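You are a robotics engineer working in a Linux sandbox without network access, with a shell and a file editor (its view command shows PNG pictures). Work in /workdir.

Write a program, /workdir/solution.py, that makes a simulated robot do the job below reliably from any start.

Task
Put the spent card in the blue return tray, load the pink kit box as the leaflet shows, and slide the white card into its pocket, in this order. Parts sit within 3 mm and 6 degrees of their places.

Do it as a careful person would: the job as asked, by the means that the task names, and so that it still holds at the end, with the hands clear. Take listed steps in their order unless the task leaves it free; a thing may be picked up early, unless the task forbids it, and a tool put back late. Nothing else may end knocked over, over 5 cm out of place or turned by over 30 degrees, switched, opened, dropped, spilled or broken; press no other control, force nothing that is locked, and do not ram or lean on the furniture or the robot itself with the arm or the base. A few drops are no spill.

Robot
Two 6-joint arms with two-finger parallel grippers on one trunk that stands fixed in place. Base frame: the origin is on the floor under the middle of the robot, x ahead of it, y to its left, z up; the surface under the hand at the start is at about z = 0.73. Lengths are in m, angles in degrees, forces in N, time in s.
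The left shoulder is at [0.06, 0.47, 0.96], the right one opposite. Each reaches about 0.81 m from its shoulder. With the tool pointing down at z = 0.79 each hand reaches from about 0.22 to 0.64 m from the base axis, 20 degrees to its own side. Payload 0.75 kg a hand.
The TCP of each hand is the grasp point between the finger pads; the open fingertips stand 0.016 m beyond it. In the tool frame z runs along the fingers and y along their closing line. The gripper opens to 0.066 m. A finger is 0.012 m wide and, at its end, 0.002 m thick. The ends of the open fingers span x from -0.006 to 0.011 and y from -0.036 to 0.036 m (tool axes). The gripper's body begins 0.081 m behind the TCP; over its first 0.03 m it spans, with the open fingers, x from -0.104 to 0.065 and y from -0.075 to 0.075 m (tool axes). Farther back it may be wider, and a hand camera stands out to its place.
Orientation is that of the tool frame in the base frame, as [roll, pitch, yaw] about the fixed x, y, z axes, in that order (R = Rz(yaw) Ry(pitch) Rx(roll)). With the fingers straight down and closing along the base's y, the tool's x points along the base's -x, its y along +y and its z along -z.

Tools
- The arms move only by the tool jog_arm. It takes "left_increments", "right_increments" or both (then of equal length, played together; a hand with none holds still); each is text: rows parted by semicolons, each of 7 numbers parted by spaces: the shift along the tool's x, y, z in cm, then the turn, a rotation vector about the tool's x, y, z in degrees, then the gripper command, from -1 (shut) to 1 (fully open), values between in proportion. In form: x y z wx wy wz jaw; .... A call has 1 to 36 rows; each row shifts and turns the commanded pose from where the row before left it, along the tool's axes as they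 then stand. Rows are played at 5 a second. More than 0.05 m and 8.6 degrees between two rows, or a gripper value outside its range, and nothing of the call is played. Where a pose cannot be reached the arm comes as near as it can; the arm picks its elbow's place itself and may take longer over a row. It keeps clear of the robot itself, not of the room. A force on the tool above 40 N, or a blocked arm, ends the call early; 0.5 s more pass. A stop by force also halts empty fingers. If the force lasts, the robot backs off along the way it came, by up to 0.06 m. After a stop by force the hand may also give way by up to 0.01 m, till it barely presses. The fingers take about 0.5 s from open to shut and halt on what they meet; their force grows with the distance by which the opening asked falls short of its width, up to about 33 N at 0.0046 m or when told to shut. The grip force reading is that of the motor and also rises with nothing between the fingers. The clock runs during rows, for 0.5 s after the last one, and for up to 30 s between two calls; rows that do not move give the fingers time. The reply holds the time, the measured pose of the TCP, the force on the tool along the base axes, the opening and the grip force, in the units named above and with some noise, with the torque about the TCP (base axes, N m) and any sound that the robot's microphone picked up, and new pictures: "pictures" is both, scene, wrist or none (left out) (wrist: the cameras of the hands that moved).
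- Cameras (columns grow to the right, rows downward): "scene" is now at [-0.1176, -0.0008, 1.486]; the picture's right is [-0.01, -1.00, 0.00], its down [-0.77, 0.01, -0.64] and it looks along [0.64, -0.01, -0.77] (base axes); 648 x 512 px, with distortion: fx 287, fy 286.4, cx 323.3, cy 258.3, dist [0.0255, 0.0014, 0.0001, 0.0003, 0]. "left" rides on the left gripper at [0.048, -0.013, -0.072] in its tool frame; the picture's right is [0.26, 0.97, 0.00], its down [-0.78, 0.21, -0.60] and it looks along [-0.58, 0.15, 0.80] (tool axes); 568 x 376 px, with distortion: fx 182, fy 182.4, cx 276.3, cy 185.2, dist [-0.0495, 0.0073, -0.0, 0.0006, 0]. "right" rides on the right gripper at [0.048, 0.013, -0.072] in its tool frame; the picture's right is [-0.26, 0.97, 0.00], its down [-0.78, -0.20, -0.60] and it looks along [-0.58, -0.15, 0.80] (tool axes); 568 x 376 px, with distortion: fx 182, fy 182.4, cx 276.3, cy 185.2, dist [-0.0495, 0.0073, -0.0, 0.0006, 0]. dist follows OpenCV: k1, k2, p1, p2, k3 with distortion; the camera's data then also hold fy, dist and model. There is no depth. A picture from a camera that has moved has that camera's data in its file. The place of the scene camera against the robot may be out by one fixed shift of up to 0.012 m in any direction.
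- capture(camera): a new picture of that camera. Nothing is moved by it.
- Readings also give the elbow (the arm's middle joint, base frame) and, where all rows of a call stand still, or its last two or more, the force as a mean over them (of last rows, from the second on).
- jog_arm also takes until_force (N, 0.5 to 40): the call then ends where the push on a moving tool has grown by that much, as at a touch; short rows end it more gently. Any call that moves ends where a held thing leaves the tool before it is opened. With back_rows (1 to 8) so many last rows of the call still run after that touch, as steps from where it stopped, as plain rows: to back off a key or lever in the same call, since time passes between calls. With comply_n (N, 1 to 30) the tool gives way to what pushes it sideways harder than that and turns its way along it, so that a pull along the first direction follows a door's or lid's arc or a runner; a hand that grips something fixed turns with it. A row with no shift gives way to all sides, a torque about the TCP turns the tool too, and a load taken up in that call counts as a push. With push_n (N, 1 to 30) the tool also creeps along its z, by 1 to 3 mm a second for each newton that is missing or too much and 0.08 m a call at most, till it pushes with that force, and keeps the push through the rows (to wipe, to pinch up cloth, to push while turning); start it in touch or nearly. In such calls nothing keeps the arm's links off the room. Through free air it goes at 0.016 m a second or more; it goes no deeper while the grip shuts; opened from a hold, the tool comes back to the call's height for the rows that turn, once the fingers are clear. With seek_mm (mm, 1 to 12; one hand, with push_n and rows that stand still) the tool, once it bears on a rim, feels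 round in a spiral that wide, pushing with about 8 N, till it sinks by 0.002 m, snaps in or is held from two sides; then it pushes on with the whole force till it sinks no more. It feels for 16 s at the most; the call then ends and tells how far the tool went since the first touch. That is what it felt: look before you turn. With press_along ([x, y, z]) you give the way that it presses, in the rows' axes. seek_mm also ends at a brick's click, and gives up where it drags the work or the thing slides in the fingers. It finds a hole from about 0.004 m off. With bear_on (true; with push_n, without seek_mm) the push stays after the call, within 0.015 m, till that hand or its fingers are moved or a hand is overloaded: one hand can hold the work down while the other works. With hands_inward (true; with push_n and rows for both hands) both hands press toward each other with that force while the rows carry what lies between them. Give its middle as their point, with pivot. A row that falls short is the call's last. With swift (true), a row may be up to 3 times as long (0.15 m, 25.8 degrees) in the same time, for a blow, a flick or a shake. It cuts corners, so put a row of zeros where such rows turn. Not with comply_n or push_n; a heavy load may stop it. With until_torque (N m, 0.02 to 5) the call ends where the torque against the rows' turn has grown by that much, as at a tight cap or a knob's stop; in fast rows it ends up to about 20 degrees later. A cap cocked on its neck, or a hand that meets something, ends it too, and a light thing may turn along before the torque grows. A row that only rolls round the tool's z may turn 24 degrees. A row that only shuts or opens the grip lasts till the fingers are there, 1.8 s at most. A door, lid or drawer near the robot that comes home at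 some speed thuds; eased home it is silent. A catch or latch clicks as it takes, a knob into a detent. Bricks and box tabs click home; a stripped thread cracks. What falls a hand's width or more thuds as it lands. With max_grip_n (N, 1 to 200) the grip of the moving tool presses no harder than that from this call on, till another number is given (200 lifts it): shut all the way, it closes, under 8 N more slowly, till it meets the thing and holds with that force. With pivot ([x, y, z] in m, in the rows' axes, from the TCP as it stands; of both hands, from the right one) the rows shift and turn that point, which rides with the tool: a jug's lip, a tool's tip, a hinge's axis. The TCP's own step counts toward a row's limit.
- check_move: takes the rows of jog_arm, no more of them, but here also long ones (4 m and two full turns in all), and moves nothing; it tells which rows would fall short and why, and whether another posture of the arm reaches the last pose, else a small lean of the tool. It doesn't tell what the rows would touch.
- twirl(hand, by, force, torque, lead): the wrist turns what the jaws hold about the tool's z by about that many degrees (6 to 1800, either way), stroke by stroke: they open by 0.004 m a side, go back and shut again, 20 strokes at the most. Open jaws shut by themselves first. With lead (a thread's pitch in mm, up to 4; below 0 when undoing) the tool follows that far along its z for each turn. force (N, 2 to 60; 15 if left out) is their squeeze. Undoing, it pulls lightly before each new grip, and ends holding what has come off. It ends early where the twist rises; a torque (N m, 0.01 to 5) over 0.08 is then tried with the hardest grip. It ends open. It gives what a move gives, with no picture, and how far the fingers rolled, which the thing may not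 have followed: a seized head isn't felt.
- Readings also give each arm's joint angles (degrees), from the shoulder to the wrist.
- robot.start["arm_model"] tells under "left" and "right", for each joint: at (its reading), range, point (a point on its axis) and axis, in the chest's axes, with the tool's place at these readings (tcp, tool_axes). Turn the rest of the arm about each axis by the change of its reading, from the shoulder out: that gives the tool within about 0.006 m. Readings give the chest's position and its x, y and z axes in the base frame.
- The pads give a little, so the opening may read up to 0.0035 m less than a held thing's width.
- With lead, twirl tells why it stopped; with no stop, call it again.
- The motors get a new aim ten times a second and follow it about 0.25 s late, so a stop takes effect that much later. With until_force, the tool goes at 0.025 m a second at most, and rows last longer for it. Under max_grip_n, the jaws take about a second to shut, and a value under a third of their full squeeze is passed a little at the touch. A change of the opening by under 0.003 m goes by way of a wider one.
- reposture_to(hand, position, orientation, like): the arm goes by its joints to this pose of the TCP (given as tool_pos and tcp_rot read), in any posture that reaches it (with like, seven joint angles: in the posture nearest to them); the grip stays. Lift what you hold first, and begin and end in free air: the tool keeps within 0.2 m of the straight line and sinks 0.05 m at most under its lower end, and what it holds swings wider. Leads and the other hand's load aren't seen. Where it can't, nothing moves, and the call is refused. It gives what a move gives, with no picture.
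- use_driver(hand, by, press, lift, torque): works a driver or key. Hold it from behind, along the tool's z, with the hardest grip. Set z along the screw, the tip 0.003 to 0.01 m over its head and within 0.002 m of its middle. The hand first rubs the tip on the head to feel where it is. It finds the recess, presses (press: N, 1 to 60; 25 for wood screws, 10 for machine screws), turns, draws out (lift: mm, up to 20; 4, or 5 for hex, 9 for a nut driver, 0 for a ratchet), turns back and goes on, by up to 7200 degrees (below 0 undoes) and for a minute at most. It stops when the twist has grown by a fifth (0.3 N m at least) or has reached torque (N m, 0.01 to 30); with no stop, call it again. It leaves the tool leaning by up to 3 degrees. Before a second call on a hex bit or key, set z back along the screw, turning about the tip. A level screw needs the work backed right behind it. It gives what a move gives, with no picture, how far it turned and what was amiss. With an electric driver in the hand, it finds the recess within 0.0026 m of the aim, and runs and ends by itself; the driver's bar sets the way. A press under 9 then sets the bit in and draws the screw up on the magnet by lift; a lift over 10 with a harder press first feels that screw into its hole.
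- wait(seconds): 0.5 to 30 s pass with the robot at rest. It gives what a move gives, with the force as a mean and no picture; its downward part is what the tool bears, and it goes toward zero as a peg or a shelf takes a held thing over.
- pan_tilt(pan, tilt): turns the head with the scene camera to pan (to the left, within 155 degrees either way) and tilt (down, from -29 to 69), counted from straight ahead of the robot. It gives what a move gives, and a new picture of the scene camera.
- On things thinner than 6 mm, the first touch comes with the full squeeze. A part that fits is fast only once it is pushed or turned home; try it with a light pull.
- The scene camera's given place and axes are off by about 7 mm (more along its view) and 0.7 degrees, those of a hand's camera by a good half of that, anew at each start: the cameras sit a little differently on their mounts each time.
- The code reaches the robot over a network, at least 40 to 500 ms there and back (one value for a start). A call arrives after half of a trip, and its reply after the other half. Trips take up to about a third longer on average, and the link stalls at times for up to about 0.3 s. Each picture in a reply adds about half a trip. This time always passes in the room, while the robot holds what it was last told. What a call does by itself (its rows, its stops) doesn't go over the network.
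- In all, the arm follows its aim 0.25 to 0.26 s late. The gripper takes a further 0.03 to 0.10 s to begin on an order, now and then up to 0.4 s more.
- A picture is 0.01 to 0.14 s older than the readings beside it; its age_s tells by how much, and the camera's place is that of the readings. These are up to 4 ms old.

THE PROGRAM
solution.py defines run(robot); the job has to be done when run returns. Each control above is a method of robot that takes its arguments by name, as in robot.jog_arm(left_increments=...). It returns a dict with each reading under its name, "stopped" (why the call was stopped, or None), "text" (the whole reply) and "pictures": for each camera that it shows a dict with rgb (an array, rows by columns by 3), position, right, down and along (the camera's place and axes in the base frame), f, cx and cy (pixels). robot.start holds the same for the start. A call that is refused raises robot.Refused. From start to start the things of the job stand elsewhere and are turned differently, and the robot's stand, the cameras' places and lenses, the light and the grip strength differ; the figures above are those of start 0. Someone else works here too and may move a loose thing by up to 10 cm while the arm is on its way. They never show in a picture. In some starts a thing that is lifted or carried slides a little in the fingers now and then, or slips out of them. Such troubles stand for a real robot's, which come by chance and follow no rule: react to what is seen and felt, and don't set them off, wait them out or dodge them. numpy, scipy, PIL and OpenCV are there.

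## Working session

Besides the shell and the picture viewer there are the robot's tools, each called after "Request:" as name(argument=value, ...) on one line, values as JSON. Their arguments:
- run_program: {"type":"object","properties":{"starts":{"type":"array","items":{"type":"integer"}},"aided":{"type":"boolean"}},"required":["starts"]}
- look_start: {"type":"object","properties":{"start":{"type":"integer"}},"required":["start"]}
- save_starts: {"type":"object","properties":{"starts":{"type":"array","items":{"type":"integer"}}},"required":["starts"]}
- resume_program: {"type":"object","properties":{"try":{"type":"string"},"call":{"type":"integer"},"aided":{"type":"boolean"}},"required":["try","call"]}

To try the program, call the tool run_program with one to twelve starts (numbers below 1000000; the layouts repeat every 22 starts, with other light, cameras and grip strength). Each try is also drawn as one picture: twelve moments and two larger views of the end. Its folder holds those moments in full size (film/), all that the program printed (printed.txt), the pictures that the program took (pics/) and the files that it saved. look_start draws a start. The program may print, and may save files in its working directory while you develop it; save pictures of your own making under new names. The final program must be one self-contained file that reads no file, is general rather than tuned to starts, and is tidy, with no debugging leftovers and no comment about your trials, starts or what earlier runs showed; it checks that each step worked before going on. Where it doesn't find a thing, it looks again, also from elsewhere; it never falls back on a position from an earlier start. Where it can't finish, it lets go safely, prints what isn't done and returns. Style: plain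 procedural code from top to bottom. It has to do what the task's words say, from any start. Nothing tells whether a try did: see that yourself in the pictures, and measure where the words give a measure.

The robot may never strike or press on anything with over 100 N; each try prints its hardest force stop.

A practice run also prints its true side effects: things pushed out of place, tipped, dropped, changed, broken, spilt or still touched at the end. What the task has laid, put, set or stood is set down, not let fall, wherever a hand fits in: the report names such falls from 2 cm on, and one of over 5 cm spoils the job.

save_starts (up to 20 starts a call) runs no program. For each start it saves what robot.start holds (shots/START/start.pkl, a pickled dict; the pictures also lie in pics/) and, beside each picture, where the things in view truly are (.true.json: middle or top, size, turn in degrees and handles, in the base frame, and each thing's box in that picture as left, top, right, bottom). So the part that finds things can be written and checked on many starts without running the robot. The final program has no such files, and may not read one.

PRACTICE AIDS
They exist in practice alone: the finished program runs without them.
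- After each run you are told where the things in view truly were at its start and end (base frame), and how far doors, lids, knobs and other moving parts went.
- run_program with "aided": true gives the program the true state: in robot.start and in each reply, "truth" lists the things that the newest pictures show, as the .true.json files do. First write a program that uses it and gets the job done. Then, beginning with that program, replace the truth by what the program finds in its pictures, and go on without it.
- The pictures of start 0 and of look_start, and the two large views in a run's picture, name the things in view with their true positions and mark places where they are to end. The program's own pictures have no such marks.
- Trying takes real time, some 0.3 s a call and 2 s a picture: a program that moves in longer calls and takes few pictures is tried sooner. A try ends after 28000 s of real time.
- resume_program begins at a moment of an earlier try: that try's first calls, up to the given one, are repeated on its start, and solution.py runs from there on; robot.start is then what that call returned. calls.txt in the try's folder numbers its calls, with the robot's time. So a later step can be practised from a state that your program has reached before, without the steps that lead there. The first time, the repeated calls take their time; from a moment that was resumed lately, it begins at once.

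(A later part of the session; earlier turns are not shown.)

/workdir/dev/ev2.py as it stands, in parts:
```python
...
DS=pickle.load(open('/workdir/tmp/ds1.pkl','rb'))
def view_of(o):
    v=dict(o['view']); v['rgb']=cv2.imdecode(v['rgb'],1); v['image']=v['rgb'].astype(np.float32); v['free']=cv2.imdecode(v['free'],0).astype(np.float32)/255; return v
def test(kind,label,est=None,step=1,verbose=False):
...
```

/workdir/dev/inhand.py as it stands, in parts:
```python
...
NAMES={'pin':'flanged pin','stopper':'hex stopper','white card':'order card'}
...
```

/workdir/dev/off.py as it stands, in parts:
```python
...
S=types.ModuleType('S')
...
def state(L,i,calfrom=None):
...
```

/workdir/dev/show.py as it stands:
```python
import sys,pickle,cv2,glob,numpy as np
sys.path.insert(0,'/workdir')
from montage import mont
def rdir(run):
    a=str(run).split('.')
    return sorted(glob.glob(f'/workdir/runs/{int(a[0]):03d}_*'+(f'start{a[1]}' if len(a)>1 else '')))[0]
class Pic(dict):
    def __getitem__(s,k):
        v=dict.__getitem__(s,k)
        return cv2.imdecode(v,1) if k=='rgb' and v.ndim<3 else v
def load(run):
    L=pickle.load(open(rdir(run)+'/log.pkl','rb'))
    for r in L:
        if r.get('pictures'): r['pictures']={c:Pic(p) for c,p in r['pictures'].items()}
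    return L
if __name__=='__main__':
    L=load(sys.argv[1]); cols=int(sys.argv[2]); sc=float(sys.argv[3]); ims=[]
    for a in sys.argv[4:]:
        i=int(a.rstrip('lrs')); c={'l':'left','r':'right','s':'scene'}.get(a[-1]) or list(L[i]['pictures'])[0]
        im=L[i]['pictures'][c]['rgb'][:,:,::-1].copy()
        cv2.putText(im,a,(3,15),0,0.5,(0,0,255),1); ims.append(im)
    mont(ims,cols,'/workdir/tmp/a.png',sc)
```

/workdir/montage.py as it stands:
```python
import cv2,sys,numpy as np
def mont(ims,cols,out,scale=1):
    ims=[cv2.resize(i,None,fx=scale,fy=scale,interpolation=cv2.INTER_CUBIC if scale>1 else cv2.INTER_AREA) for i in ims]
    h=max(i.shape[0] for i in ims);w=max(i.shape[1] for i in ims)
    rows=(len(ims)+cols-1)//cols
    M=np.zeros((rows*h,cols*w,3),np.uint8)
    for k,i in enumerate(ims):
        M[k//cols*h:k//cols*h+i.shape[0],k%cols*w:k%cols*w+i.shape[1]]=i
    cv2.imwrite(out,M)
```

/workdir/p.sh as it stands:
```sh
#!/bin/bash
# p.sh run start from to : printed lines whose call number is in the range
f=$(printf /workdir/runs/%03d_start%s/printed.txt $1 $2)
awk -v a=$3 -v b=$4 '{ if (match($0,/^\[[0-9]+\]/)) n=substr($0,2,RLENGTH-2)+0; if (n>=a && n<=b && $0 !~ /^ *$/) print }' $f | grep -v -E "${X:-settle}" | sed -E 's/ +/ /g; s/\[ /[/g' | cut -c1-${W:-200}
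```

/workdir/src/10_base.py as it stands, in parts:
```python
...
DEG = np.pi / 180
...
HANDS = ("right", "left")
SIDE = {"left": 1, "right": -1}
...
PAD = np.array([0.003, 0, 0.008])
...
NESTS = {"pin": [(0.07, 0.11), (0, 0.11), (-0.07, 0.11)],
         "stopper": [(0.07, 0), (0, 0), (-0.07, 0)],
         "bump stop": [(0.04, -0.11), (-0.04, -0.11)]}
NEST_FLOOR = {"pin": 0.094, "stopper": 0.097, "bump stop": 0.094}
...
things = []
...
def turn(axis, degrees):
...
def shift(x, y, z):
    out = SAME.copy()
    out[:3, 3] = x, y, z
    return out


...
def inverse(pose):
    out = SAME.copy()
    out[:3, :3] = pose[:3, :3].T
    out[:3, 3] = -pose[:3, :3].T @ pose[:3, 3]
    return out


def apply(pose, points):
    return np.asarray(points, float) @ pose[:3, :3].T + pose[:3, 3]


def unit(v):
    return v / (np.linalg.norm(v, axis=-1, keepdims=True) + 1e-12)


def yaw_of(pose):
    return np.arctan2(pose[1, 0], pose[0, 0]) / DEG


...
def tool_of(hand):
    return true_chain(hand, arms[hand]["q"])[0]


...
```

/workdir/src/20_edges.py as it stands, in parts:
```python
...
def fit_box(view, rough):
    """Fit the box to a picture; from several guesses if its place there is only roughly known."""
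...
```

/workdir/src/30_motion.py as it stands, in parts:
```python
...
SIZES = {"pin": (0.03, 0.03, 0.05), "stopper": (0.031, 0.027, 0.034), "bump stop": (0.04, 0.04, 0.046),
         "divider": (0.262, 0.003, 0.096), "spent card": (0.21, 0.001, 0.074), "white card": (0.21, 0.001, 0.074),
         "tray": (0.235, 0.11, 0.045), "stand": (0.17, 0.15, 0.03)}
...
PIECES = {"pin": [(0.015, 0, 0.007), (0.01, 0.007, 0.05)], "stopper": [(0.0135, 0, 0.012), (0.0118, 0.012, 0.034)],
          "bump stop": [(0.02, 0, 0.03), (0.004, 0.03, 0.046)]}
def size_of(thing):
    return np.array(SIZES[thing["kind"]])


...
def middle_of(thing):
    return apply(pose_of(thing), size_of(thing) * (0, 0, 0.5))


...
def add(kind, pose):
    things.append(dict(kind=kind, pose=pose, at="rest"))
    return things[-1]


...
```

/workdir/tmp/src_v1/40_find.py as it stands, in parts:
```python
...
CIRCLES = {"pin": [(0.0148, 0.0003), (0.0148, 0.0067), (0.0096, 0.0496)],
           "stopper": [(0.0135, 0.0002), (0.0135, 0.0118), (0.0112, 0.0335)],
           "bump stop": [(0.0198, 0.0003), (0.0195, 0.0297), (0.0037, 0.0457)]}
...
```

```bash
cd /workdir/dev; export OPENBLAS_NUM_THREADS=1; cat > t6.py <<'E'
from ev2 import *
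mm=lambda l:[(r/1e3,z/1e3) for r,z in l]
V=[[(14.8,.3),(14.8,6.7),(9.6,49.6)],
   [(14.8,.3),(14.8,6.7),(9.0,50),(10,48.8)],
   [(14.8,.3),(14.8,6.7),(8.8,50),(10,48.6)],
   [(14.8,.3),(14.8,6.7),(9.2,49.9)],
   [(14.8,.3),(14.7,6.8),(9.2,49.9),(10,7.1)],
   [(14.8,.3),(14.4,7),(15,6.3),(9.0,50),(10,48.8)],
   [(14.8,.3),(14.6,6.9),(9.0,50),(10,48.8),(10,7.1)],
   [(14.8,.3),(14.6,6.9),(9.0,50)]]
for v in V[int(sys.argv[1])::2]:
    S.CIRCLES['pin']=mm(v); test('pin',str(v))
E
(python3 t6.py 0 > ../tmp/o0 & python3 t6.py 1 > ../tmp/o1; wait); cat ../tmp/o0 ../tmp/o1
```

```text
[(14.8, 0.3), (14.8, 6.7), (9.6, 49.6)] 102 ray mean 1.04 sd 1.52 p90 2.90 max 8.3 lat 1.44 lean -0.27 1.88 clear 0.72 min 0.56 
[(14.8, 0.3), (14.8, 6.7), (8.8, 50), (10, 48.6)] 102 ray mean 1.23 sd 1.52 p90 3.32 max 7.8 lat 1.49 lean -0.06 1.78 clear 0.70 min 0.56 
[(14.8, 0.3), (14.7, 6.8), (9.2, 49.9), (10, 7.1)] 102 ray mean 0.85 sd 1.67 p90 2.90 max 7.9 lat 1.38 lean -0.18 1.89 clear 0.68 min 0.55 
[(14.8, 0.3), (14.6, 6.9), (9.0, 50), (10, 48.8), (10, 7.1)] 102 ray mean 0.94 sd 1.78 p90 3.38 max 7.5 lat 1.49 lean -0.10 1.71 clear 0.65 min 0.49 
[(14.8, 0.3), (14.8, 6.7), (9.0, 50), (10, 48.8)] 102 ray mean 1.34 sd 1.64 p90 3.62 max 8.1 lat 1.52 lean -0.18 1.72 clear 0.68 min 0.54 
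[(14.8, 0.3), (14.8, 6.7), (9.2, 49.9)] 102 ray mean 1.01 sd 1.77 p90 3.47 max 8.3 lat 1.37 lean -0.28 1.79 clear 0.72 min 0.60 
[(14.8, 0.3), (14.4, 7), (15, 6.3), (9.0, 50), (10, 48.8)] 102 ray mean 1.00 sd 1.47 p90 2.78 max 5.3 lat 1.47 lean -0.20 1.36 clear 0.67 min 0.54 
[(14.8, 0.3), (14.6, 6.9), (9.0, 50)] 102 ray mean 0.78 sd 1.82 p90 2.99 max 7.8 lat 1.33 lean -0.20 1.86 clear 0.72 min 0.61 
```

```bash
cd /workdir/dev; export OPENBLAS_NUM_THREADS=1; cat > t7.py <<'E'
from off import *
from inhand import NAMES
import os
G={}
for d in sorted(glob.glob('/workdir/runs/01[3-8]*')):
    if not os.path.exists(d+'/log.pkl'): continue
    L=pickle.load(open(d+'/log.pkl','rb')); seen=set()
    for r in L:
        T0=r.get('truth',[]); b=[t for t in T0 if t['name']=='kit box']
        if not b: continue
        for k in NESTS:
            for t in T0:
                if t['name']==NAMES.get(k,k) and t['tilt']==0 and abs(t['foot_top_z'][0]-.73-NEST_FLOOR[k])<.0011 and not any(x['at']=='hand' for x in r['things']):
                    p=np.array(t['centre'][:2])-b[0]['centre'][:2]
                    for n in NESTS[k]:
                        if np.abs(p-n).max()<.012 and (k,n) not in seen: seen.add((k,n)); G.setdefault((k,n),[]).append(np.r_[(p-n)*1e3,(t['yaw'])%60-30])
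for k,v in G.items(): print(k,len(v),np.mean(v,0),np.std(v,0),np.ptp(v,axis=0))
E
python3 t7.py
```

```text
('pin', (0.07, 0.11)) 17 [ 5.29  0.12 -8.71] [ 1.13  0.58 16.62] [ 4.  2. 50.]
('pin', (0, 0.11)) 17 [ 5.65  0.12 -1.  ] [ 0.9   0.76 16.  ] [ 4.  2. 50.]
('pin', (-0.07, 0.11)) 15 [ 5.53  0.27 -6.13] [ 0.96  0.93 12.73] [ 4.  3. 37.]
('stopper', (0.07, 0)) 14 [ 5.43  0.07 -0.5 ] [0.62 0.7  1.24] [2. 3. 4.]
('stopper', (0, 0)) 12 [5.42 0.08 0.17] [0.64 0.49 1.82] [2. 2. 8.]
('stopper', (-0.07, 0)) 7 [ 5.71 -0.   -0.43] [0.7  0.53 1.29] [2. 2. 4.]
('bump stop', (0.04, -0.11)) 9 [ 4.78  0.11 -9.11] [ 1.03  0.57 12.64] [ 3.  2. 42.]
('bump stop', (-0.04, -0.11)) 8 [ 5.5  -0.25  6.75] [ 1.12  1.09 14.87] [ 4.  4. 48.]
```

```bash
cd /workdir/dev; export OPENBLAS_NUM_THREADS=1; cat > t6.py <<'E'
from ev2 import *
mm=lambda l:[(r/1e3,z/1e3) for r,z in l]
def foot(kind):
    E=[]
    for o in DS:
        if o['kind']==kind and o['f']['clear']>.6 and not o['id'].startswith('018.44'):
            e=(apply(o['f']['pose'],(0,0,SIZES[kind][2]/2))-o['true'])*1e3; r=unit((o['true']-o['view']['pose'][:3,3])*[1,1,0])
            E.append((e@r,np.cross(r,e)[2]*SIDE[o['view']['hand']],e[2]))
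    print('    radial, lateral, z',np.mean(E,0),np.std(E,0))
C0={k:list(v) for k,v in S.CIRCLES.items()}; P0={k:list(v) for k,v in S.PIECES.items()}
C0['pin']=mm([(14.8,.3),(14.4,7),(15,6.3),(9.0,50),(10,48.8)])
for kind in (['pin'],['stopper','bump stop'])[int(sys.argv[1])]:
  for dr,s in((0,1),(.00025,1),(0,.985)):
    S.CIRCLES[kind]=[((r-dr)*s,z*s+SIZES[kind][2]*(1-s)/2) for r,z in C0[kind]]; S.PIECES[kind]=[((r-dr)*s,a*s+SIZES[kind][2]*(1-s)/2,b*s+SIZES[kind][2]*(1-s)/2) for r,a,b in P0[kind]]
    test(kind,f'{kind} {dr} {s}'); foot(kind)
E
(python3 t6.py 0 > ../tmp/o0 & python3 t6.py 1 > ../tmp/o1; wait); cat ../tmp/o0 ../tmp/o1
```

```text
pin 0 1 102 ray mean 1.06 sd 1.49 p90 2.80 max 5.2 lat 1.49 lean -0.15 1.46 clear 0.67 min 0.54 
    radial, lateral, z [ 1.37 -0.31  0.05] [1.37 0.83 1.12]
pin 0.00025 1 102 ray mean 0.28 sd 1.69 p90 2.99 max 7.0 lat 1.49 lean 0.00 1.53 clear 0.67 min 0.54 
    radial, lateral, z [ 0.78 -0.27  0.38] [1.56 0.81 1.1 ]
pin 0 0.985 102 ray mean -0.16 sd 1.56 p90 2.61 max 6.2 lat 1.51 lean -0.14 1.59 clear 0.67 min 0.51 
    radial, lateral, z [ 0.37 -0.26  0.74] [1.51 0.77 0.99]
stopper 0 1 106 ray mean 0.68 sd 1.70 p90 2.81 max 5.9 lat 1.46 lean -1.03 3.59 clear 0.74 min 0.45 spin 0.4
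    radial, lateral, z [0.97 0.15 0.2 ] [1.26 0.55 0.66]
stopper 0.00025 1 106 ray mean -0.42 sd 1.58 p90 2.59 max 6.7 lat 1.47 lean -1.08 4.04 clear 0.74 min 0.38 spin 0.4
    radial, lateral, z [0.11 0.14 0.64] [1.16 0.54 0.64]
stopper 0 0.985 106 ray mean -0.66 sd 1.60 p90 2.52 max 7.3 lat 1.51 lean -1.12 4.09 clear 0.74 min 0.41 spin 0.4
    radial, lateral, z [-0.1   0.16  0.78] [1.23 0.54 0.73]
bump stop 0 1 32 ray mean 1.49 sd 1.12 p90 2.88 max 3.6 lat 1.12 lean -0.23 1.29 clear 0.77 min 0.55 
    radial, lateral, z [ 1.3   0.26 -0.76] [1.17 0.72 0.83]
bump stop 0.00025 1 32 ray mean 0.73 sd 0.97 p90 2.01 max 2.5 lat 1.06 lean -0.16 1.24 clear 0.77 min 0.59 
    radial, lateral, z [ 0.67  0.22 -0.28] [0.9  0.76 0.83]
bump stop 0 0.985 32 ray mean 0.28 sd 0.99 p90 1.70 max 2.2 lat 1.09 lean -0.23 1.28 clear 0.77 min 0.58 
    radial, lateral, z [0.36 0.28 0.06] [1.01 0.72 0.73]
```

```bash
cd /workdir; W=175 ./p.sh 18 57 335 400; echo; W=175 ./p.sh 18 62 596 630
```

```text
[337] locate divider (-217.5 -1.6 289.9 | yaw 89.5 lean 0.7) moved [0.14 -0.12 -0.03 -0.09 -0.15 -0.01] 190 0.92 0.88 (295, 0.93) w 2.1
[341] locate divider (-217.3 -1.4 289.2 | yaw 89.5 lean 1.0) moved [0.39 -0.04 -0.66 -0.13 -0.29 -0.05] 191 0.92 0.89 (252, 0.98) w 2.1
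[346] locate divider (-218.5 -2.1 291.0 | yaw 89.1 lean 0.3) moved [-0.55 0.93 2.05 0.32 0.78 -0.23] 153 0.84 0.91 (254, 0.93) w 2.1
[351] locate divider (-219.2 -1.9 288.5 | yaw 89.3 lean 0.4) moved [0.52 0.42 -3.19 0.25 -0.07 0.12] 141 0.91 0.90 (256, 0.93) w 2.1
[351] PLAN divider (-219.2 -1.9 288.5 | yaw 89.3 lean 0.4) -2.6 right carry [-95.91 0.13 79.03] (-96.5 -54.8 161.6 | yaw -179.6 lean 155.2) -> goal (0.0 -55.0 74.0 | yaw 0.0 l
[357] locate divider (-2.9 -53.4 211.6 | yaw 0.2 lean 0.2) moved [0.03 -0.43 -1.13 -0.19 -0.2 -0.06] 131 0.93 0.92 (202, 0.91) w 2.1
[358] stage 0 [-1.15 -0.21 1.83 -1.14 -0.12 1.6 ] [9.8, 11.7, 2.9] el 47 lag [-0.65 -0.51 0.62 0.87]
[361] locate divider (-1.2 -55.5 197.3 | yaw -0.1 lean 0.2) moved [-0.1 -0.15 -0.28 0.06 0.03 -0.09] 136 0.96 0.88 (192, 0.91) w 2.1
[362] stage 1 [0.55 1.01 0.56 0.55 0.53 0.85] [1.6, 2.5, 2.7] el 49 lag [-0.46 -0.48 0.28 0.69]
[365] locate divider (0.5 -54.7 185.1 | yaw -0.1 lean 0.5) moved [-0.11 -0.48 0.39 0.09 0.38 -0.22] 139 0.91 0.86 (169, 0.9) w 2.1
[366] stage 2 [-0.64 -0.3 -2.73 -0.64 -1.02 -0.8 ] [8.9, 10.6, 1.5] el 56 lag [-0.48 -0.57 0.43 0.77]
[369] locate divider (-0.7 -55.2 157.3 | yaw 0.1 lean 0.6) moved [0.02 0.26 0.14 0.28 0.07 -0.02] 135 0.78 0.80 (156, 0.95) w 2.1
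[370] stage 3 [1.53 -1.02 3.12 1.54 0.71 1.38] [1.4, 1.3, 2.3] el 62 lag [-0.59 -0.59 0.47 0.79]
[373] locate divider (1.5 -55.5 116.0 | yaw -0.5 lean 0.3) moved [-0.15 -0.27 -0.21 -0.1 0.16 -0.06] 121 0.94 0.90 (181, 0.98) w 2.1
[375] stage 4 [-0.03 -0.9 -0.1 -0.02 -0.44 0.79] [1.4, 2.0, 2.4] el 64 lag [-0.47 -0.57 0.15 0.63]
[378] locate divider (-0.0 -56.2 91.7 | yaw -0.4 lean 0.2) moved [0.19 -0.72 -0.54 -0.06 -0.16 -0.33] 65 1.00 0.94 (142, 1.0) w 2.1
[379] stage 5 [-0.29 -0.68 -0.18 -0.29 0.2 -0.03] [2.3, 2.2, 2.2] el 66 lag [-0.28 -0.55 -0.15 0.48]
[382] locate divider (-0.4 -55.9 71.7 | yaw -0.5 lean 0.7) moved [-0.1 -0.65 -3.16 -0.04 0.63 -0.33] 53 0.98 0.94 (150, 1.0) w 2.1
[386] locate divider (-0.2 -55.3 71.4 | yaw -0.1 lean 0.6) moved [-0.23 -0.34 -2.61 0.09 0.63 -0.05] 106 0.79 0.93 (173, 0.68) 
Setback: the divider is not seated.
[386] SETBACK 661.2
[386] truth [([33, 437, 8], -116.0, 0), ([-1, -55, 74], 90.0, 0)]
[386] PLAN divider (-0.2 -55.3 71.4 | yaw -0.1 lean 0.6) -9.4 right take [-75. 0. 80.] (-74.8 -55.4 160.7 | yaw 179.9 lean 156.6) -> goal (0.0 -55.0 74.0 | yaw 0.0 lean 0.0)
[389] locate divider (-0.0 -49.6 71.5 | yaw -2.1 lean 1.3) moved [0.2 5.75 0.1 1.01 -0.01 -2.06] 48 0.69 0.91 (157, 0.72) 
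[391] locate divider (-0.4 -52.9 72.5 | yaw -0.2 lean 1.7) moved [-0.31 -3.27 1.06 0.36 0.15 1.94] 96 0.98 0.95 (134, 0.68) 
[397] locate divider (0.3 -52.4 121.6 | yaw 1.1 lean 1.5) moved [1.83 1.89 0.01 -0.05 -0.5 1.29] 39 0.84 0.75 (166, 0.92) w 2.1
[397] PLAN divider (0.3 -52.4 121.6 | yaw 1.1 lean 1.5) -0.2 right carry [-75.34 -0.25 80.73] (-75.8 -55.3 163.3 | yaw 178.7 lean 156.3) -> goal (0.0 -55.0 74.0 | yaw 0.0 lean
Setback: the right arm finds no clear way.
[397] SETBACK 677.6
[397] truth [([33, 437, 8], -116.0, 0), ([-1, -56, 122], 90.0, 1)]
[400] locate divider (0.9 -52.1 124.0 | yaw 1.0 lean 1.4) moved [0.3 -0.06 0.35 -0.13 -0.4 -0.05] 41 0.81 0.81 (170, 0.94) w 2.1
[400] PLAN divider (0.9 -52.1 124.0 | yaw 1.0 lean 1.4) -0.2 right carry [-75.07 -0.45 80.9 ] (-75.5 -55.5 163.4 | yaw 178.7 lean 156.7) -> goal (0.0 -55.0 74.0 | yaw 0.0 lean
Setback: the right arm finds no clear way.
[400] SETBACK 680.2
[400] truth [([33, 437, 8], -116.0, 0), ([-1, -55, 124], 90.0, 2)]

[598] stage 2 [-0.86 -0.72 -2.62 -0.85 0.12 -1.03] [1.9, -2.0, 2.8] el 47 lag [-0.14 0.24 -0.12 0.67]
[601] locate divider (-1.9 53.3 158.4 | yaw 0.2 lean 1.4) moved [-1. -1.37 1.22 -1.34 0.32 0.4 ] 120 0.89 0.81 (180, 0.93) w 2.0
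[602] stage 3 [-0.24 1.4 -1.1 -0.24 -0.25 -0.27] [0.9, -0.4, 2.1] el 51 lag [0.12 0.27 -0.52 0.47]
[605] locate divider (-1.1 57.0 110.0 | yaw 0.0 lean 1.8) moved [-0.85 1.38 -3.3 1.05 1.11 -0.36] 97 0.90 0.81 (156, 0.92) w 2.0
[607] stage 4 [-1.78 0.38 0.71 -1.78 -0.07 0.6 ] [2.6, -1.9, 2.5] el 57 lag [-0.27 0.41 -0.09 0.68]
[610] locate divider (-3.9 54.7 89.3 | yaw 0.3 lean 1.5) moved [-2.08 -0.47 -3.37 -0.31 1.43 0.17] 33 0.97 0.91 (141, 0.89) w 2.0
[611] stage 5 [-1.17 -0.52 -1.38 -1.17 -1.06 -0.49] [2.5, -2.9, 2.5] el 58 lag [-0.27 0.41 -0.01 0.72]
[614] locate divider (-1.6 53.9 72.8 | yaw 0.2 lean 0.6) moved [-0.47 -0.31 -1.26 -0.24 0.18 0.05] 31 1.00 0.95 (154, 0.92) w 2.0
[618] locate divider (0.4 54.0 71.9 | yaw 1.5 lean 2.0) moved [0.43 -1.01 -2.11 0.51 1.94 1.52] 64 0.76 0.95 (177, 0.69) 
Setback: the divider is not seated.
[618] SETBACK 1199.6
[618] truth [([1, 54, 74], -90.0, 0), ([4, -56, 74], -90.0, 0)]
[618] PLAN divider (0.4 54.0 71.9 | yaw 1.5 lean 2.0) -8.9 left take [-30. 0. 66.] (-28.7 52.5 147.3 | yaw -178.8 lean 149.9) -> goal (0.0 55.0 74.0 | yaw 0.0 lean 0.0)
[621] locate divider (-0.2 54.1 71.8 | yaw 0.4 lean 2.4) moved [-0.59 0.08 -0.15 0.77 0.02 -1.17] 35 0.97 0.95 (71, 0.59) 
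[623] locate divider (-0.3 55.4 71.8 | yaw 0.4 lean 2.8) moved [-0.17 1.35 0.03 0.7 0.04 0.07] 72 0.99 0.95 (62, 0.56) 
[629] locate divider (-0.7 55.2 123.0 | yaw 0.5 lean 3.2) moved [-0.03 -0.68 -1.09 -0.08 0.69 -0.33] 34 0.82 0.76 ('nobox', 51) w 2.0
[629] PLAN divider (-0.7 55.2 123.0 | yaw 0.5 lean 3.2) -4.9 left carry [-30.44 0.42 63.61] (-32.2 55.4 146.0 | yaw -179.7 lean 147.4) -> goal (0.0 55.0 74.0 | yaw 0.0 lean 0.
Setback: the left arm finds no clear way.
[629] SETBACK 1219.7
[629] truth [([1, 54, 126], -89.0, 2), ([4, -56, 74], -90.0, 0)]
```

```bash
cd /workdir/dev; export OPENBLAS_NUM_THREADS=1; cat > ev3.py <<'E'
from off import *
from inhand import NAMES
import os
for d in sorted(glob.glob('/workdir/runs/%s*'%sys.argv[1])):
    if not os.path.exists(d+'/log.pkl'): continue
    run=os.path.basename(d)[:3]+'.'+d.split('start')[1]; L=load(run)
    B=np.array([t for t in L[0]['truth'] if t['name']=='kit box'][0]['centre'])*[1,1,0]+[.0055,0,.73]
    for i,r in enumerate(L[:-3]):
        if r['call']=='capture' and r['tag'].startswith('hand_view<look<close_in') and L[i-1]['tag'].count('travel'):
            state(L,i); hand=list(r['pictures'])[0]; tool=tool_of(hand)
            pl=[k for k,t in enumerate(r['things']) if t['kind'] in('divider','white card','spent card') and t['at']=='rest']
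            if not pl: continue
            pad=apply(tool,PAD); k=min(pl,key=lambda k:abs(apply(inverse(r['things'][k]['pose']),pad)[1])+.1*np.linalg.norm(middle_of(r['things'][k])-pad)); t=r['things'][k]
            if abs(apply(inverse(t['pose']),pad)[1])>.015 or np.linalg.norm(middle_of(t)-pad)>.2: continue
            c=[x for x in r['truth'] if x['name']==NAMES.get(t['kind'],t['kind'])]
            if not c: continue
            x=min(c,key=lambda x:np.linalg.norm(np.array(x['centre'])-B-middle_of(t))); Tp=shift(*(np.array(x['centre'])-B))@turn('z',x['yaw']+90*(t['kind']=='divider'))
            out=[]; pin=apply(inverse(t['pose']),pad)*[1,0,0]+[0,0,.062]
            for j in(i,i+1,i+3):
                if len(L[j]['things'])<=k: break
                P=L[j]['things'][k]['pose']; M=inverse(Tp)@P
                out.append('%5.1f %5.1f z%4.1f yaw%5.1f lean%5.1f'%(apply(M,(0,0,size_of(t)[2]/2))[0]*1e3,apply(M,pin)[1]*1e3,apply(M,(0,0,size_of(t)[2]/2))[2]*1e3,(yaw_of(M)+90)%180-90,M[1,2]/DEG))
            print(run,'%3d'%i,t['kind'][:5],hand[0],'t%d'%x['tilt'],' | '.join(out))
E
python3 ev3.py 018
```

```text
018.44  60 spent r t2  -0.0  -0.5 z-0.0 yaw  0.0 lean  0.0 |  -4.2  -8.1 z 0.0 yaw -2.2 lean -0.4 |  -3.9  -7.5 z 0.8 yaw -2.1 lean  0.3
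018.45  60 spent r t2  -0.0  -0.5 z-0.0 yaw  0.0 lean  0.0 |  -0.8   0.1 z 0.9 yaw  0.0 lean  1.9 |  -0.6  -0.0 z 2.0 yaw -0.0 lean  1.9
018.45 489 divid l t0  -0.9  -3.3 z-0.3 yaw -0.5 lean  0.0 |   0.0  -5.2 z-0.4 yaw  0.1 lean -1.5 |   0.5  -5.2 z-0.8 yaw  0.1 lean -1.5
018.45 542 divid l t0  -8.4  -4.1 z 1.4 yaw -0.1 lean  0.5 | -12.9  -1.1 z 0.6 yaw  0.3 lean -0.8 | -13.4  -0.7 z-0.6 yaw  0.2 lean -1.0
018.45 592 white l t1  -7.1  -2.6 z 2.2 yaw -0.0 lean  0.8 | -10.2  -0.0 z 1.8 yaw  1.5 lean -1.5 | -10.7   0.5 z 1.6 yaw  1.4 lean -3.4
018.47  60 spent r t2  -0.0  -0.5 z-0.0 yaw  0.0 lean  0.0 |  -1.1   0.2 z 0.6 yaw  0.0 lean  1.9 |  -1.0   0.0 z 1.7 yaw -0.0 lean  2.0
018.47 382 divid l t0  -6.2  -2.9 z 0.9 yaw -0.0 lean  0.4 |   1.4   0.0 z 0.9 yaw -0.9 lean  0.1 |   1.4   0.1 z 0.7 yaw -0.9 lean  0.1
018.47 431 divid l t0  -1.5  -3.1 z 0.6 yaw -0.2 lean -0.1 |  -1.5  -1.8 z 0.6 yaw  0.0 lean -0.0 |  -1.6  -1.8 z 0.3 yaw  0.1 lean -0.1
018.47 479 white l t0  -2.5  -5.2 z 1.3 yaw -0.1 lean -0.9 |   0.1  -1.8 z 1.3 yaw  0.1 lean -0.9 |   0.1  -1.7 z 1.1 yaw  0.0 lean -0.8
018.49  60 spent r t2  -0.0  -0.5 z-0.0 yaw  0.0 lean  0.0 |  -5.3  -8.4 z-0.0 yaw -2.0 lean -0.7 |  -6.0  -8.5 z 0.8 yaw -2.1 lean -0.3
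018.50  60 spent r t2  -0.0  -0.5 z-0.0 yaw  0.0 lean  0.0 |  -6.2   0.4 z 0.6 yaw  0.1 lean  1.7 |  -6.0   0.2 z 1.0 yaw -0.3 lean  2.8
018.53  60 spent r t2  -0.0  -0.5 z-0.0 yaw  0.0 lean  0.0 |  -1.3   0.4 z 0.7 yaw  0.1 lean  1.8 |  -1.0   0.1 z 1.7 yaw  0.0 lean  2.1
018.53 681 divid l t0  -1.9  -1.1 z 1.1 yaw -0.3 lean  0.1 |  -2.5  -6.8 z 0.7 yaw  1.2 lean -0.3 |  -2.7  -7.1 z 1.2 yaw  1.4 lean  0.3
018.53 743 divid l t0  -9.2  -1.3 z 1.9 yaw -0.4 lean -0.3 | -11.5  -3.6 z 1.4 yaw -0.1 lean -2.0 | -11.9  -3.5 z-0.2 yaw -0.2 lean -2.0
018.53 792 white l t1  -2.1  -0.8 z 0.5 yaw -0.7 lean  0.9 |  -3.1  -4.5 z 0.4 yaw -0.5 lean -1.1 |  -3.9  -4.3 z 1.3 yaw -0.6 lean -2.1
018.57  60 spent r t2  -0.0  -0.5 z-0.0 yaw  0.0 lean  0.0 |  -0.6   0.3 z 1.0 yaw  0.0 lean  1.8 |  -0.5   0.1 z 2.5 yaw  0.0 lean  1.8
018.57 319 divid l t0  -3.6  -0.2 z-0.2 yaw -0.6 lean -0.1 |   1.4   2.2 z-0.4 yaw -0.6 lean  0.1 |   1.6   2.2 z-1.1 yaw -0.7 lean  0.2
018.57 389 divid r t0  -0.8   0.4 z-2.6 yaw -0.1 lean  0.1 |  -1.0  -7.3 z-2.5 yaw -2.1 lean  1.1 |  -0.7  -0.8 z-1.5 yaw -0.2 lean  1.5
018.60  60 spent r t2  -0.0  -0.5 z-0.0 yaw  0.0 lean  0.0 |   6.5   1.4 z-0.2 yaw  0.8 lean -0.4 |   7.3   1.2 z-0.5 yaw  0.7 lean -0.4
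018.60 359 divid l t0  -2.4   0.6 z-0.5 yaw -0.4 lean -0.2 |  -2.7  -2.2 z-0.7 yaw -0.4 lean -1.8 |  -2.8  -2.2 z 0.4 yaw -0.5 lean -2.0
018.60 413 divid l t0  -5.5   0.2 z-0.1 yaw -0.3 lean -0.3 |  -8.3  -0.8 z-0.7 yaw  0.1 lean -2.6 |  -8.7  -0.6 z-1.5 yaw -0.0 lean -2.7
018.60 464 white l t1  -3.3   1.2 z-2.0 yaw -0.3 lean  0.4 |  -4.6   0.1 z-2.2 yaw  0.0 lean -2.2 |  -4.9   0.2 z-1.8 yaw -0.1 lean -2.5
018.62  60 spent r t2  -0.0  -0.5 z-0.0 yaw  0.0 lean  0.0 |  12.1  -0.2 z-0.3 yaw  0.5 lean -0.2 |   9.2   1.2 z-0.4 yaw  0.7 lean  0.2
018.62  62 spent r t2  12.1  -0.1 z-0.3 yaw  0.5 lean -0.2 |   9.2   1.4 z-0.4 yaw  0.7 lean  0.2 |   9.3   1.4 z-0.4 yaw  0.5 lean  0.2
018.62 524 divid l t0  -2.1  -0.6 z 0.2 yaw  0.2 lean  0.3 |  -1.8  -5.9 z 0.2 yaw  1.3 lean  0.5 |  -1.0  -5.9 z 0.9 yaw  1.0 lean  0.9
018.62 572 divid l t0  -7.1   1.3 z 0.9 yaw  0.2 lean  0.1 |  -7.0  -5.9 z 1.0 yaw  1.8 lean -0.6 |  -7.5  -5.1 z 2.5 yaw  0.6 lean -1.1
018.62 621 divid l t0   0.6  -1.8 z-2.1 yaw  1.5 lean -0.5 |   0.0  -1.6 z-2.3 yaw  0.4 lean -1.3 |  -0.1  -1.1 z-2.2 yaw  0.4 lean -2.0
018.63  60 spent r t2  -0.0  -0.5 z-0.0 yaw  0.0 lean  0.0 |  11.8   0.5 z 0.5 yaw  0.4 lean  1.2 |  16.9   0.5 z 1.0 yaw  0.4 lean  1.3
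```

```bash
cd /workdir/dev; export OPENBLAS_NUM_THREADS=1; cat > jumps.py <<'E'
from off import *
import os
for d in sorted(glob.glob('/workdir/runs/%s*'%sys.argv[1])):
    if not os.path.exists(d+'/log.pkl'): continue
    try: L=pickle.load(open(d+'/log.pkl','rb'))
    except Exception: continue
    run=os.path.basename(d)[:3]+'.'+d.split('start')[1]; prev={}; tools={}; ev=[]
    for i,r in enumerate(L):
        for h in HANDS:
            if h+'_tool_pos' in r: tools[h]=np.array(r[h+'_tool_pos'])
        cur={}
        for t in r.get('truth',[]):
            if 'centre' in t: cur.setdefault(t['name'],[]).append(np.array(t['centre']))
        held=[t['kind'] for t in r.get('things',[]) if t['at']=='hand']
        for n,ps in cur.items():
            if n in prev and len(prev[n][1])==len(ps) and prev[n][0]==i-1 and not any(k.split()[-1] in n for k in held):
                a=prev[n][1]; gone=[p for p in a if min(np.linalg.norm(p-q) for q in ps)>.012]; new=[q for q in ps if min(np.linalg.norm(p-q) for p in a)>.012]
                if len(gone)==1==len(new) and np.linalg.norm(gone[0]-new[0])<.115 and abs(gone[0][2]-new[0][2])<.006 and r['call']!='capture':
                    ev.append('%d %s %s->%s d%.0f %s'%(i,n,gone[0],new[0],1e3*min(np.linalg.norm(gone[0]-p) for p in tools.values()),r['tag'][12:30]))
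            prev[n]=(i,ps)
    if ev: print(run,*ev,sep='\n   ')
E
python3 jumps.py 01 | cut -c1-160; cd ..; ./p.sh 18 53 606 618 | cut -c1-170;  ./p.sh 18 50 322 332| cut -c1-170; ./p.sh 18 62 296 302| cut -c1-170
```

```text
013.0
   192 flanged pin [0.34 0.   0.76]->[ 0.36 -0.05  0.76] d69 travel<take<fill
013.3
   85 flanged pin [ 0.28 -0.24  0.76]->[ 0.3  -0.27  0.76] d70 travel<take<fill
013.6
   80 spent card [ 0.63 -0.47  0.75]->[ 0.61 -0.46  0.75] d58 glide<lay_card<ret
   80 return tray [ 0.63 -0.46  0.75]->[ 0.61 -0.45  0.75] d48 glide<lay_card<ret
015.28
   174 hex stopper [ 0.46 -0.57  0.75]->[ 0.51 -0.57  0.75] d55 travel<close_in<ta
   294 picking tray [ 0.42 -0.41  0.73]->[ 0.42 -0.39  0.73] d68 glide<close_in<tak
015.40
   236 flanged pin [ 0.68 -0.47  0.76]->[ 0.76 -0.47  0.76] d53 travel<close_in<ta
   553 hex stopper [0.4  0.05 0.75]->[0.41 0.04 0.75] d38 glide<close_in<tak
   569 kit box [0.61 0.05 0.84]->[0.63 0.05 0.84] d155 travel<hover<put<a
018.50
   328 hex stopper [ 0.28 -0.3   0.75]->[ 0.29 -0.26  0.75] d83 travel<close_in<ta
   329 hex stopper [ 0.29 -0.26  0.75]->[ 0.3  -0.22  0.75] d70 travel<close_in<ta
018.53
   612 bump stop [ 0.47 -0.28  0.76]->[ 0.49 -0.31  0.75] d35 glide<open_and_wit
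018.62
   300 hex stopper [ 0.37 -0.12  0.75]->[ 0.41 -0.05  0.75] d50 travel<close_in<ta
[609] stage 2 [8.29 3.82 19.76] [-15.7, -3.5, 35.1] el 76 lag [-1.2 -0.67 -0.19 -0.06]
[610] locate bump stop (-56.8 -326.4 20.7 | yaw -140.6 lean 1.2) moved [0.21 0.16 -0.01 0.49 -0.6 -0.19] 58 0.84 0.71 ('nobox', 0) w 38.5
[612] PLAN bump stop (-65.0 -330.0 3.0 | yaw -140.0 lean 0.0) -4.9 right take [-0. 0. 23.] (-65.1 -330.5 34.5 | yaw -100.0 lean 156.0) -> goal (-40.0 -110.0 100.0 | yaw 0
[614] locate bump stop (-31.5 -363.5 7.0 | yaw -140.0 lean 0.0) moved [-4.17 47.2 4.02 0. -0.01 -0. ] 84 0.26 0.18 ('nobox', 0) 
Setback: the bump stop is not where it was.
[614] SETBACK 1047.9
[614] truth [([-26, -358, 1], -175.0, 90), ([39, -109, 94], -105.0, 0)]
[323] stage 2 [0.91 1.03 1.88] [3.9, 2.9, 1.5] el 38 lag [-0.48 0.01 -0.09 0.17]
[324] locate stopper (69.5 0.0 102.7 | yaw -119.7 lean 0.9) moved [1.58 -0.76 0.86 -0.17 0.64 0.17] 60 0.62 0.63 ('nobox', 60) w 26.3
[327] locate stopper (69.8 -0.3 97.6 | yaw -119.8 lean 0.5) moved [0.3 -0.01 0.56 0.36 -0.27 0.23] 75 0.71 0.68 (104, 0.74) 
[327] truth [([-238, -251, 0], 166.0, 0), ([71, 2, 97], -30.0, 0), ([-233, -27, 0], 70.0, 0)]
[327] PLAN stopper (-237.5 -250.0 1.9 | yaw 14.3 lean 0.0) -3.2 right take [0. 0. 21.5] (-237.9 -249.4 31.9 | yaw -55.7 lean 164.0) -> goal (0.0 0.0 97.0 | yaw 0.0 lean 0
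[330] locate stopper (-237.5 -250.0 1.9 | yaw 14.3 lean 0.0) moved [0. 0. 0. 0. 0. 0.] 99 0.00 0.00 ('nobox', 0) 
Setback: the stopper is not where it was.
[330] SETBACK 680.8
[330] truth [([-216, -167, 0], 161.0, 0), ([71, 2, 97], -30.0, 0), ([-233, -27, 0], 70.0, 0)]
[297] PLAN stopper (-228.0 -180.0 0.0 | yaw -120.0 lean 0.0) -4.7 left take [-0. 0. 21.5] (-229.7 -177.9 29.6 | yaw 130.0 lean 141.0) -> goal (0.0 0.0 97.0 | yaw 0.0 lean
[299] reset left False
[301] locate stopper (-229.8 -182.7 0.1 | yaw -120.0 lean 0.0) moved [3.27 -0.17 0.09 0. 0. 0. ] 108 0.07 0.06 ('nobox', 0) 
Setback: the stopper is not where it was.
[301] SETBACK 643.3
[301] truth [([71, 0, 97], 151.0, 0), ([-206, -99, 0], -20.0, 0), ([-35, -353, -4], 125.0, 94)]
```

```bash
cd /workdir/dev; export OPENBLAS_NUM_THREADS=1; python3 - <<'E'
from off import *
L=load('15.40')
for i in range(565,573):
    r=L[i]; print(i,r['call'],r['tag'][:44],r.get('right_tool_pos'),r.get('right_contact_force'),r.get('left_tool_pos'),[t['centre'] for t in r.get('truth',[]) if t['name']=='kit box'],(r.get('stopped') or '')[:60])
import os
for d in sorted(glob.glob('/workdir/runs/018*')):
    L=pickle.load(open(d+'/log.pkl','rb')); last=None; out=[]
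    for i,r in enumerate(L):
        b=[t['centre'][:2]+[t['yaw']] for t in r.get('truth',[]) if t['name']=='kit box']
        if b and b[0]!=last: last=b[0]; out.append('%d:%s'%(i,last))
    print(d[-2:],len(out),out[:8])
E
```

```text
565 jog_arm play<follow<glide<close_in<take<advance<achi [0.3081, -0.514, 1.0756] [-0.1, 0.0, 0.0] [0.4023, 0.0465, 0.7525] [[0.613, 0.049, 0.844]] 
566 jog_arm play<grip<take<advance<achieve [0.3081, -0.514, 1.0755] [-0.2, 0.2, 0.7] [0.4034, 0.0449, 0.7542] [[0.613, 0.049, 0.844]] 
567 jog_arm play<follow<glide<rise<take<advance<achieve [0.3081, -0.514, 1.0755] [0.2, 0.1, 0.0] [0.4043, 0.0434, 0.7777] [[0.613, 0.049, 0.844]] 
568 capture hand_view<look<check_hold<take<advance<achie None None None [[0.613, 0.049, 0.844]] 
569 jog_arm play<follow<travel<hover<put<advance<achieve [0.3081, -0.514, 1.0755] [0.7, 0.2, -0.2] [0.4677, 0.0538, 0.8983] [[0.63, 0.05, 0.844]] stopped in row 21 (left hand): the force on the tool passed 
570 jog_arm play<grip<take_stock<achieve [0.3081, -0.514, 1.0755] [0.5, -0.7, -0.6] [0.4676, 0.0536, 0.8983] [[0.63, 0.05, 0.844]] 
571 capture hand_view<look<check_hold<take_stock<achieve None None None [[0.63, 0.05, 0.844]] 
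572 jog_arm play<follow<travel<hover<put<advance<achieve [0.3081, -0.514, 1.0755] [0.3, -0.6, -0.2] [0.5255, 0.0072, 0.9956] [[0.63, 0.05, 0.844]] 
44 15 ['0:[0.564, 0.0, -90.0]', '63:[0.565, 0.0, -90.0]', '64:[0.563, 0.0, -90.0]', '277:[0.564, 0.001, -90.0]', '368:[0.564, 0.002, -90.0]', '389:[0.564, 0.001, -91.0]', '390:[0.564, 0.0, -91.0]', '396:[0.563, 0.0, -91.0]']
45 11 ['0:[0.514, 0.05, -90.0]', '64:[0.515, 0.05, -90.0]', '252:[0.515, 0.051, -90.0]', '253:[0.516, 0.051, -90.0]', '261:[0.516, 0.052, -90.0]', '357:[0.517, 0.052, -90.0]', '1091:[0.518, 0.052, -90.0]', '1151:[0.518, 0.051, -90.0]']
47 3 ['0:[0.514, 0.05, -90.0]', '64:[0.515, 0.05, -90.0]', '284:[0.515, 0.051, -90.0]']
49 2 ['0:[0.564, 0.05, -90.0]', '63:[0.565, 0.05, -90.0]']
50 6 ['0:[0.514, -0.05, -90.0]', '64:[0.515, -0.05, -90.0]', '277:[0.515, -0.049, -90.0]', '278:[0.516, -0.049, -90.0]', '286:[0.516, -0.048, -90.0]', '287:[0.516, -0.049, -90.0]']
53 3 ['0:[0.514, 0.05, -90.0]', '125:[0.513, 0.051, -89.0]', '676:[0.513, 0.05, -89.0]']
57 2 ['0:[0.564, 0.0, -90.0]', '64:[0.565, 0.0, -90.0]']
60 2 ['0:[0.514, 0.1, -90.0]', '64:[0.516, 0.101, -90.0]']
62 4 ['0:[0.614, 0.05, -90.0]', '66:[0.615, 0.05, -90.0]', '171:[0.616, 0.05, -90.0]', '419:[0.617, 0.049, -90.0]']
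63 5 ['0:[0.614, 0.0, -90.0]', '64:[0.615, 0.0, -90.0]', '147:[0.616, 0.0, -90.0]', '150:[0.617, 0.0, -91.0]', '163:[0.618, 0.0, -91.0]']
```

```bash
cd /workdir/dev; export OPENBLAS_NUM_THREADS=1; cat > t8.py <<'E'
from ev2 import *
G={}
for o in DS:
    if not o['id'].startswith('018'): continue
    v=view_of(o); S.things[:]=[dict(kind=o['kind'],at='goal',pose=o['P'])]
    f=fit_box(v,False)
    if f['share']<.5 or f['good']<60: continue
    m=apply(o['P'],(0,0,.017)); e=(m-apply(inverse(f['pose']),m))*1e3
    J=np.hstack([np.eye(3),-np.cross(m,np.eye(3)).T*-1]); J=np.hstack([np.eye(3),np.cross(np.eye(3),m).T]); sd=np.sqrt(np.diag(J@np.linalg.inv(f['info']+np.eye(6)*100)@J.T))*1e3
    t=(apply(o['P'],(0,0,SIZES[o['kind']][2]/2))-o['true'])*1e3
    G.setdefault(o['id'].split('/')[0],[]).append(np.r_[e,sd,t,t-e])
for k,v in G.items(): print(k,len(v),'model-direct',np.mean(v,0)[:3],np.std(v,0)[:3],'sd',np.median(v,0)[3:6],'err',np.median(v,0)[6:9],'direct err',np.median(v,0)[9:])
E
python3 t8.py
```

```text
018.44 22 model-direct [-1.34 -1.1   0.06] [2.27 1.56 1.03] sd [0.25 0.15 0.13] err [-0.29 -0.15  0.19] direct err [-0.11  0.31  0.33]
018.45 20 model-direct [ 0.24  0.02 -0.04] [0.45 0.32 0.42] sd [0.22 0.13 0.12] err [1.38 0.   0.06] direct err [ 1.28  0.08 -0.19]
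018.47 18 model-direct [ 0.16  0.07 -0.04] [0.41 0.26 0.3 ] sd [0.24 0.15 0.14] err [ 1.28  0.05 -0.11] direct err [ 1.26 -0.2  -0.02]
018.50 12 model-direct [ 0.67  0.78 -0.4 ] [1.27 1.37 1.36] sd [0.3  0.18 0.16] err [ 1.35  0.91 -0.06] direct err [0.58 0.12 0.26]
018.53 22 model-direct [-0.42 -0.31  0.16] [1.52 0.31 0.37] sd [0.26 0.14 0.13] err [-0.33 -0.33  0.04] direct err [ 0.42 -0.02 -0.16]
018.57 16 model-direct [-0.44 -0.21 -0.06] [0.46 0.35 0.31] sd [0.25 0.14 0.13] err [ 1.64 -0.41 -0.54] direct err [ 1.79 -0.41 -0.36]
018.60 16 model-direct [-0.05 -0.01 -0.01] [1.58 0.28 0.34] sd [0.21 0.14 0.13] err [ 0.94  0.57 -0.12] direct err [ 0.42  0.44 -0.28]
018.62 18 model-direct [ 0.57 -0.27  0.  ] [1.2  0.38 0.46] sd [0.24 0.14 0.17] err [ 0.89 -1.03  0.05] direct err [ 0.29 -0.86  0.02]
018.63 21 model-direct [ 1.05 -0.3  -0.08] [1.3  0.48 0.2 ] sd [0.29 0.14 0.12] err [ 0.71 -0.26  0.26] direct err [-0.13  0.38  0.48]
```

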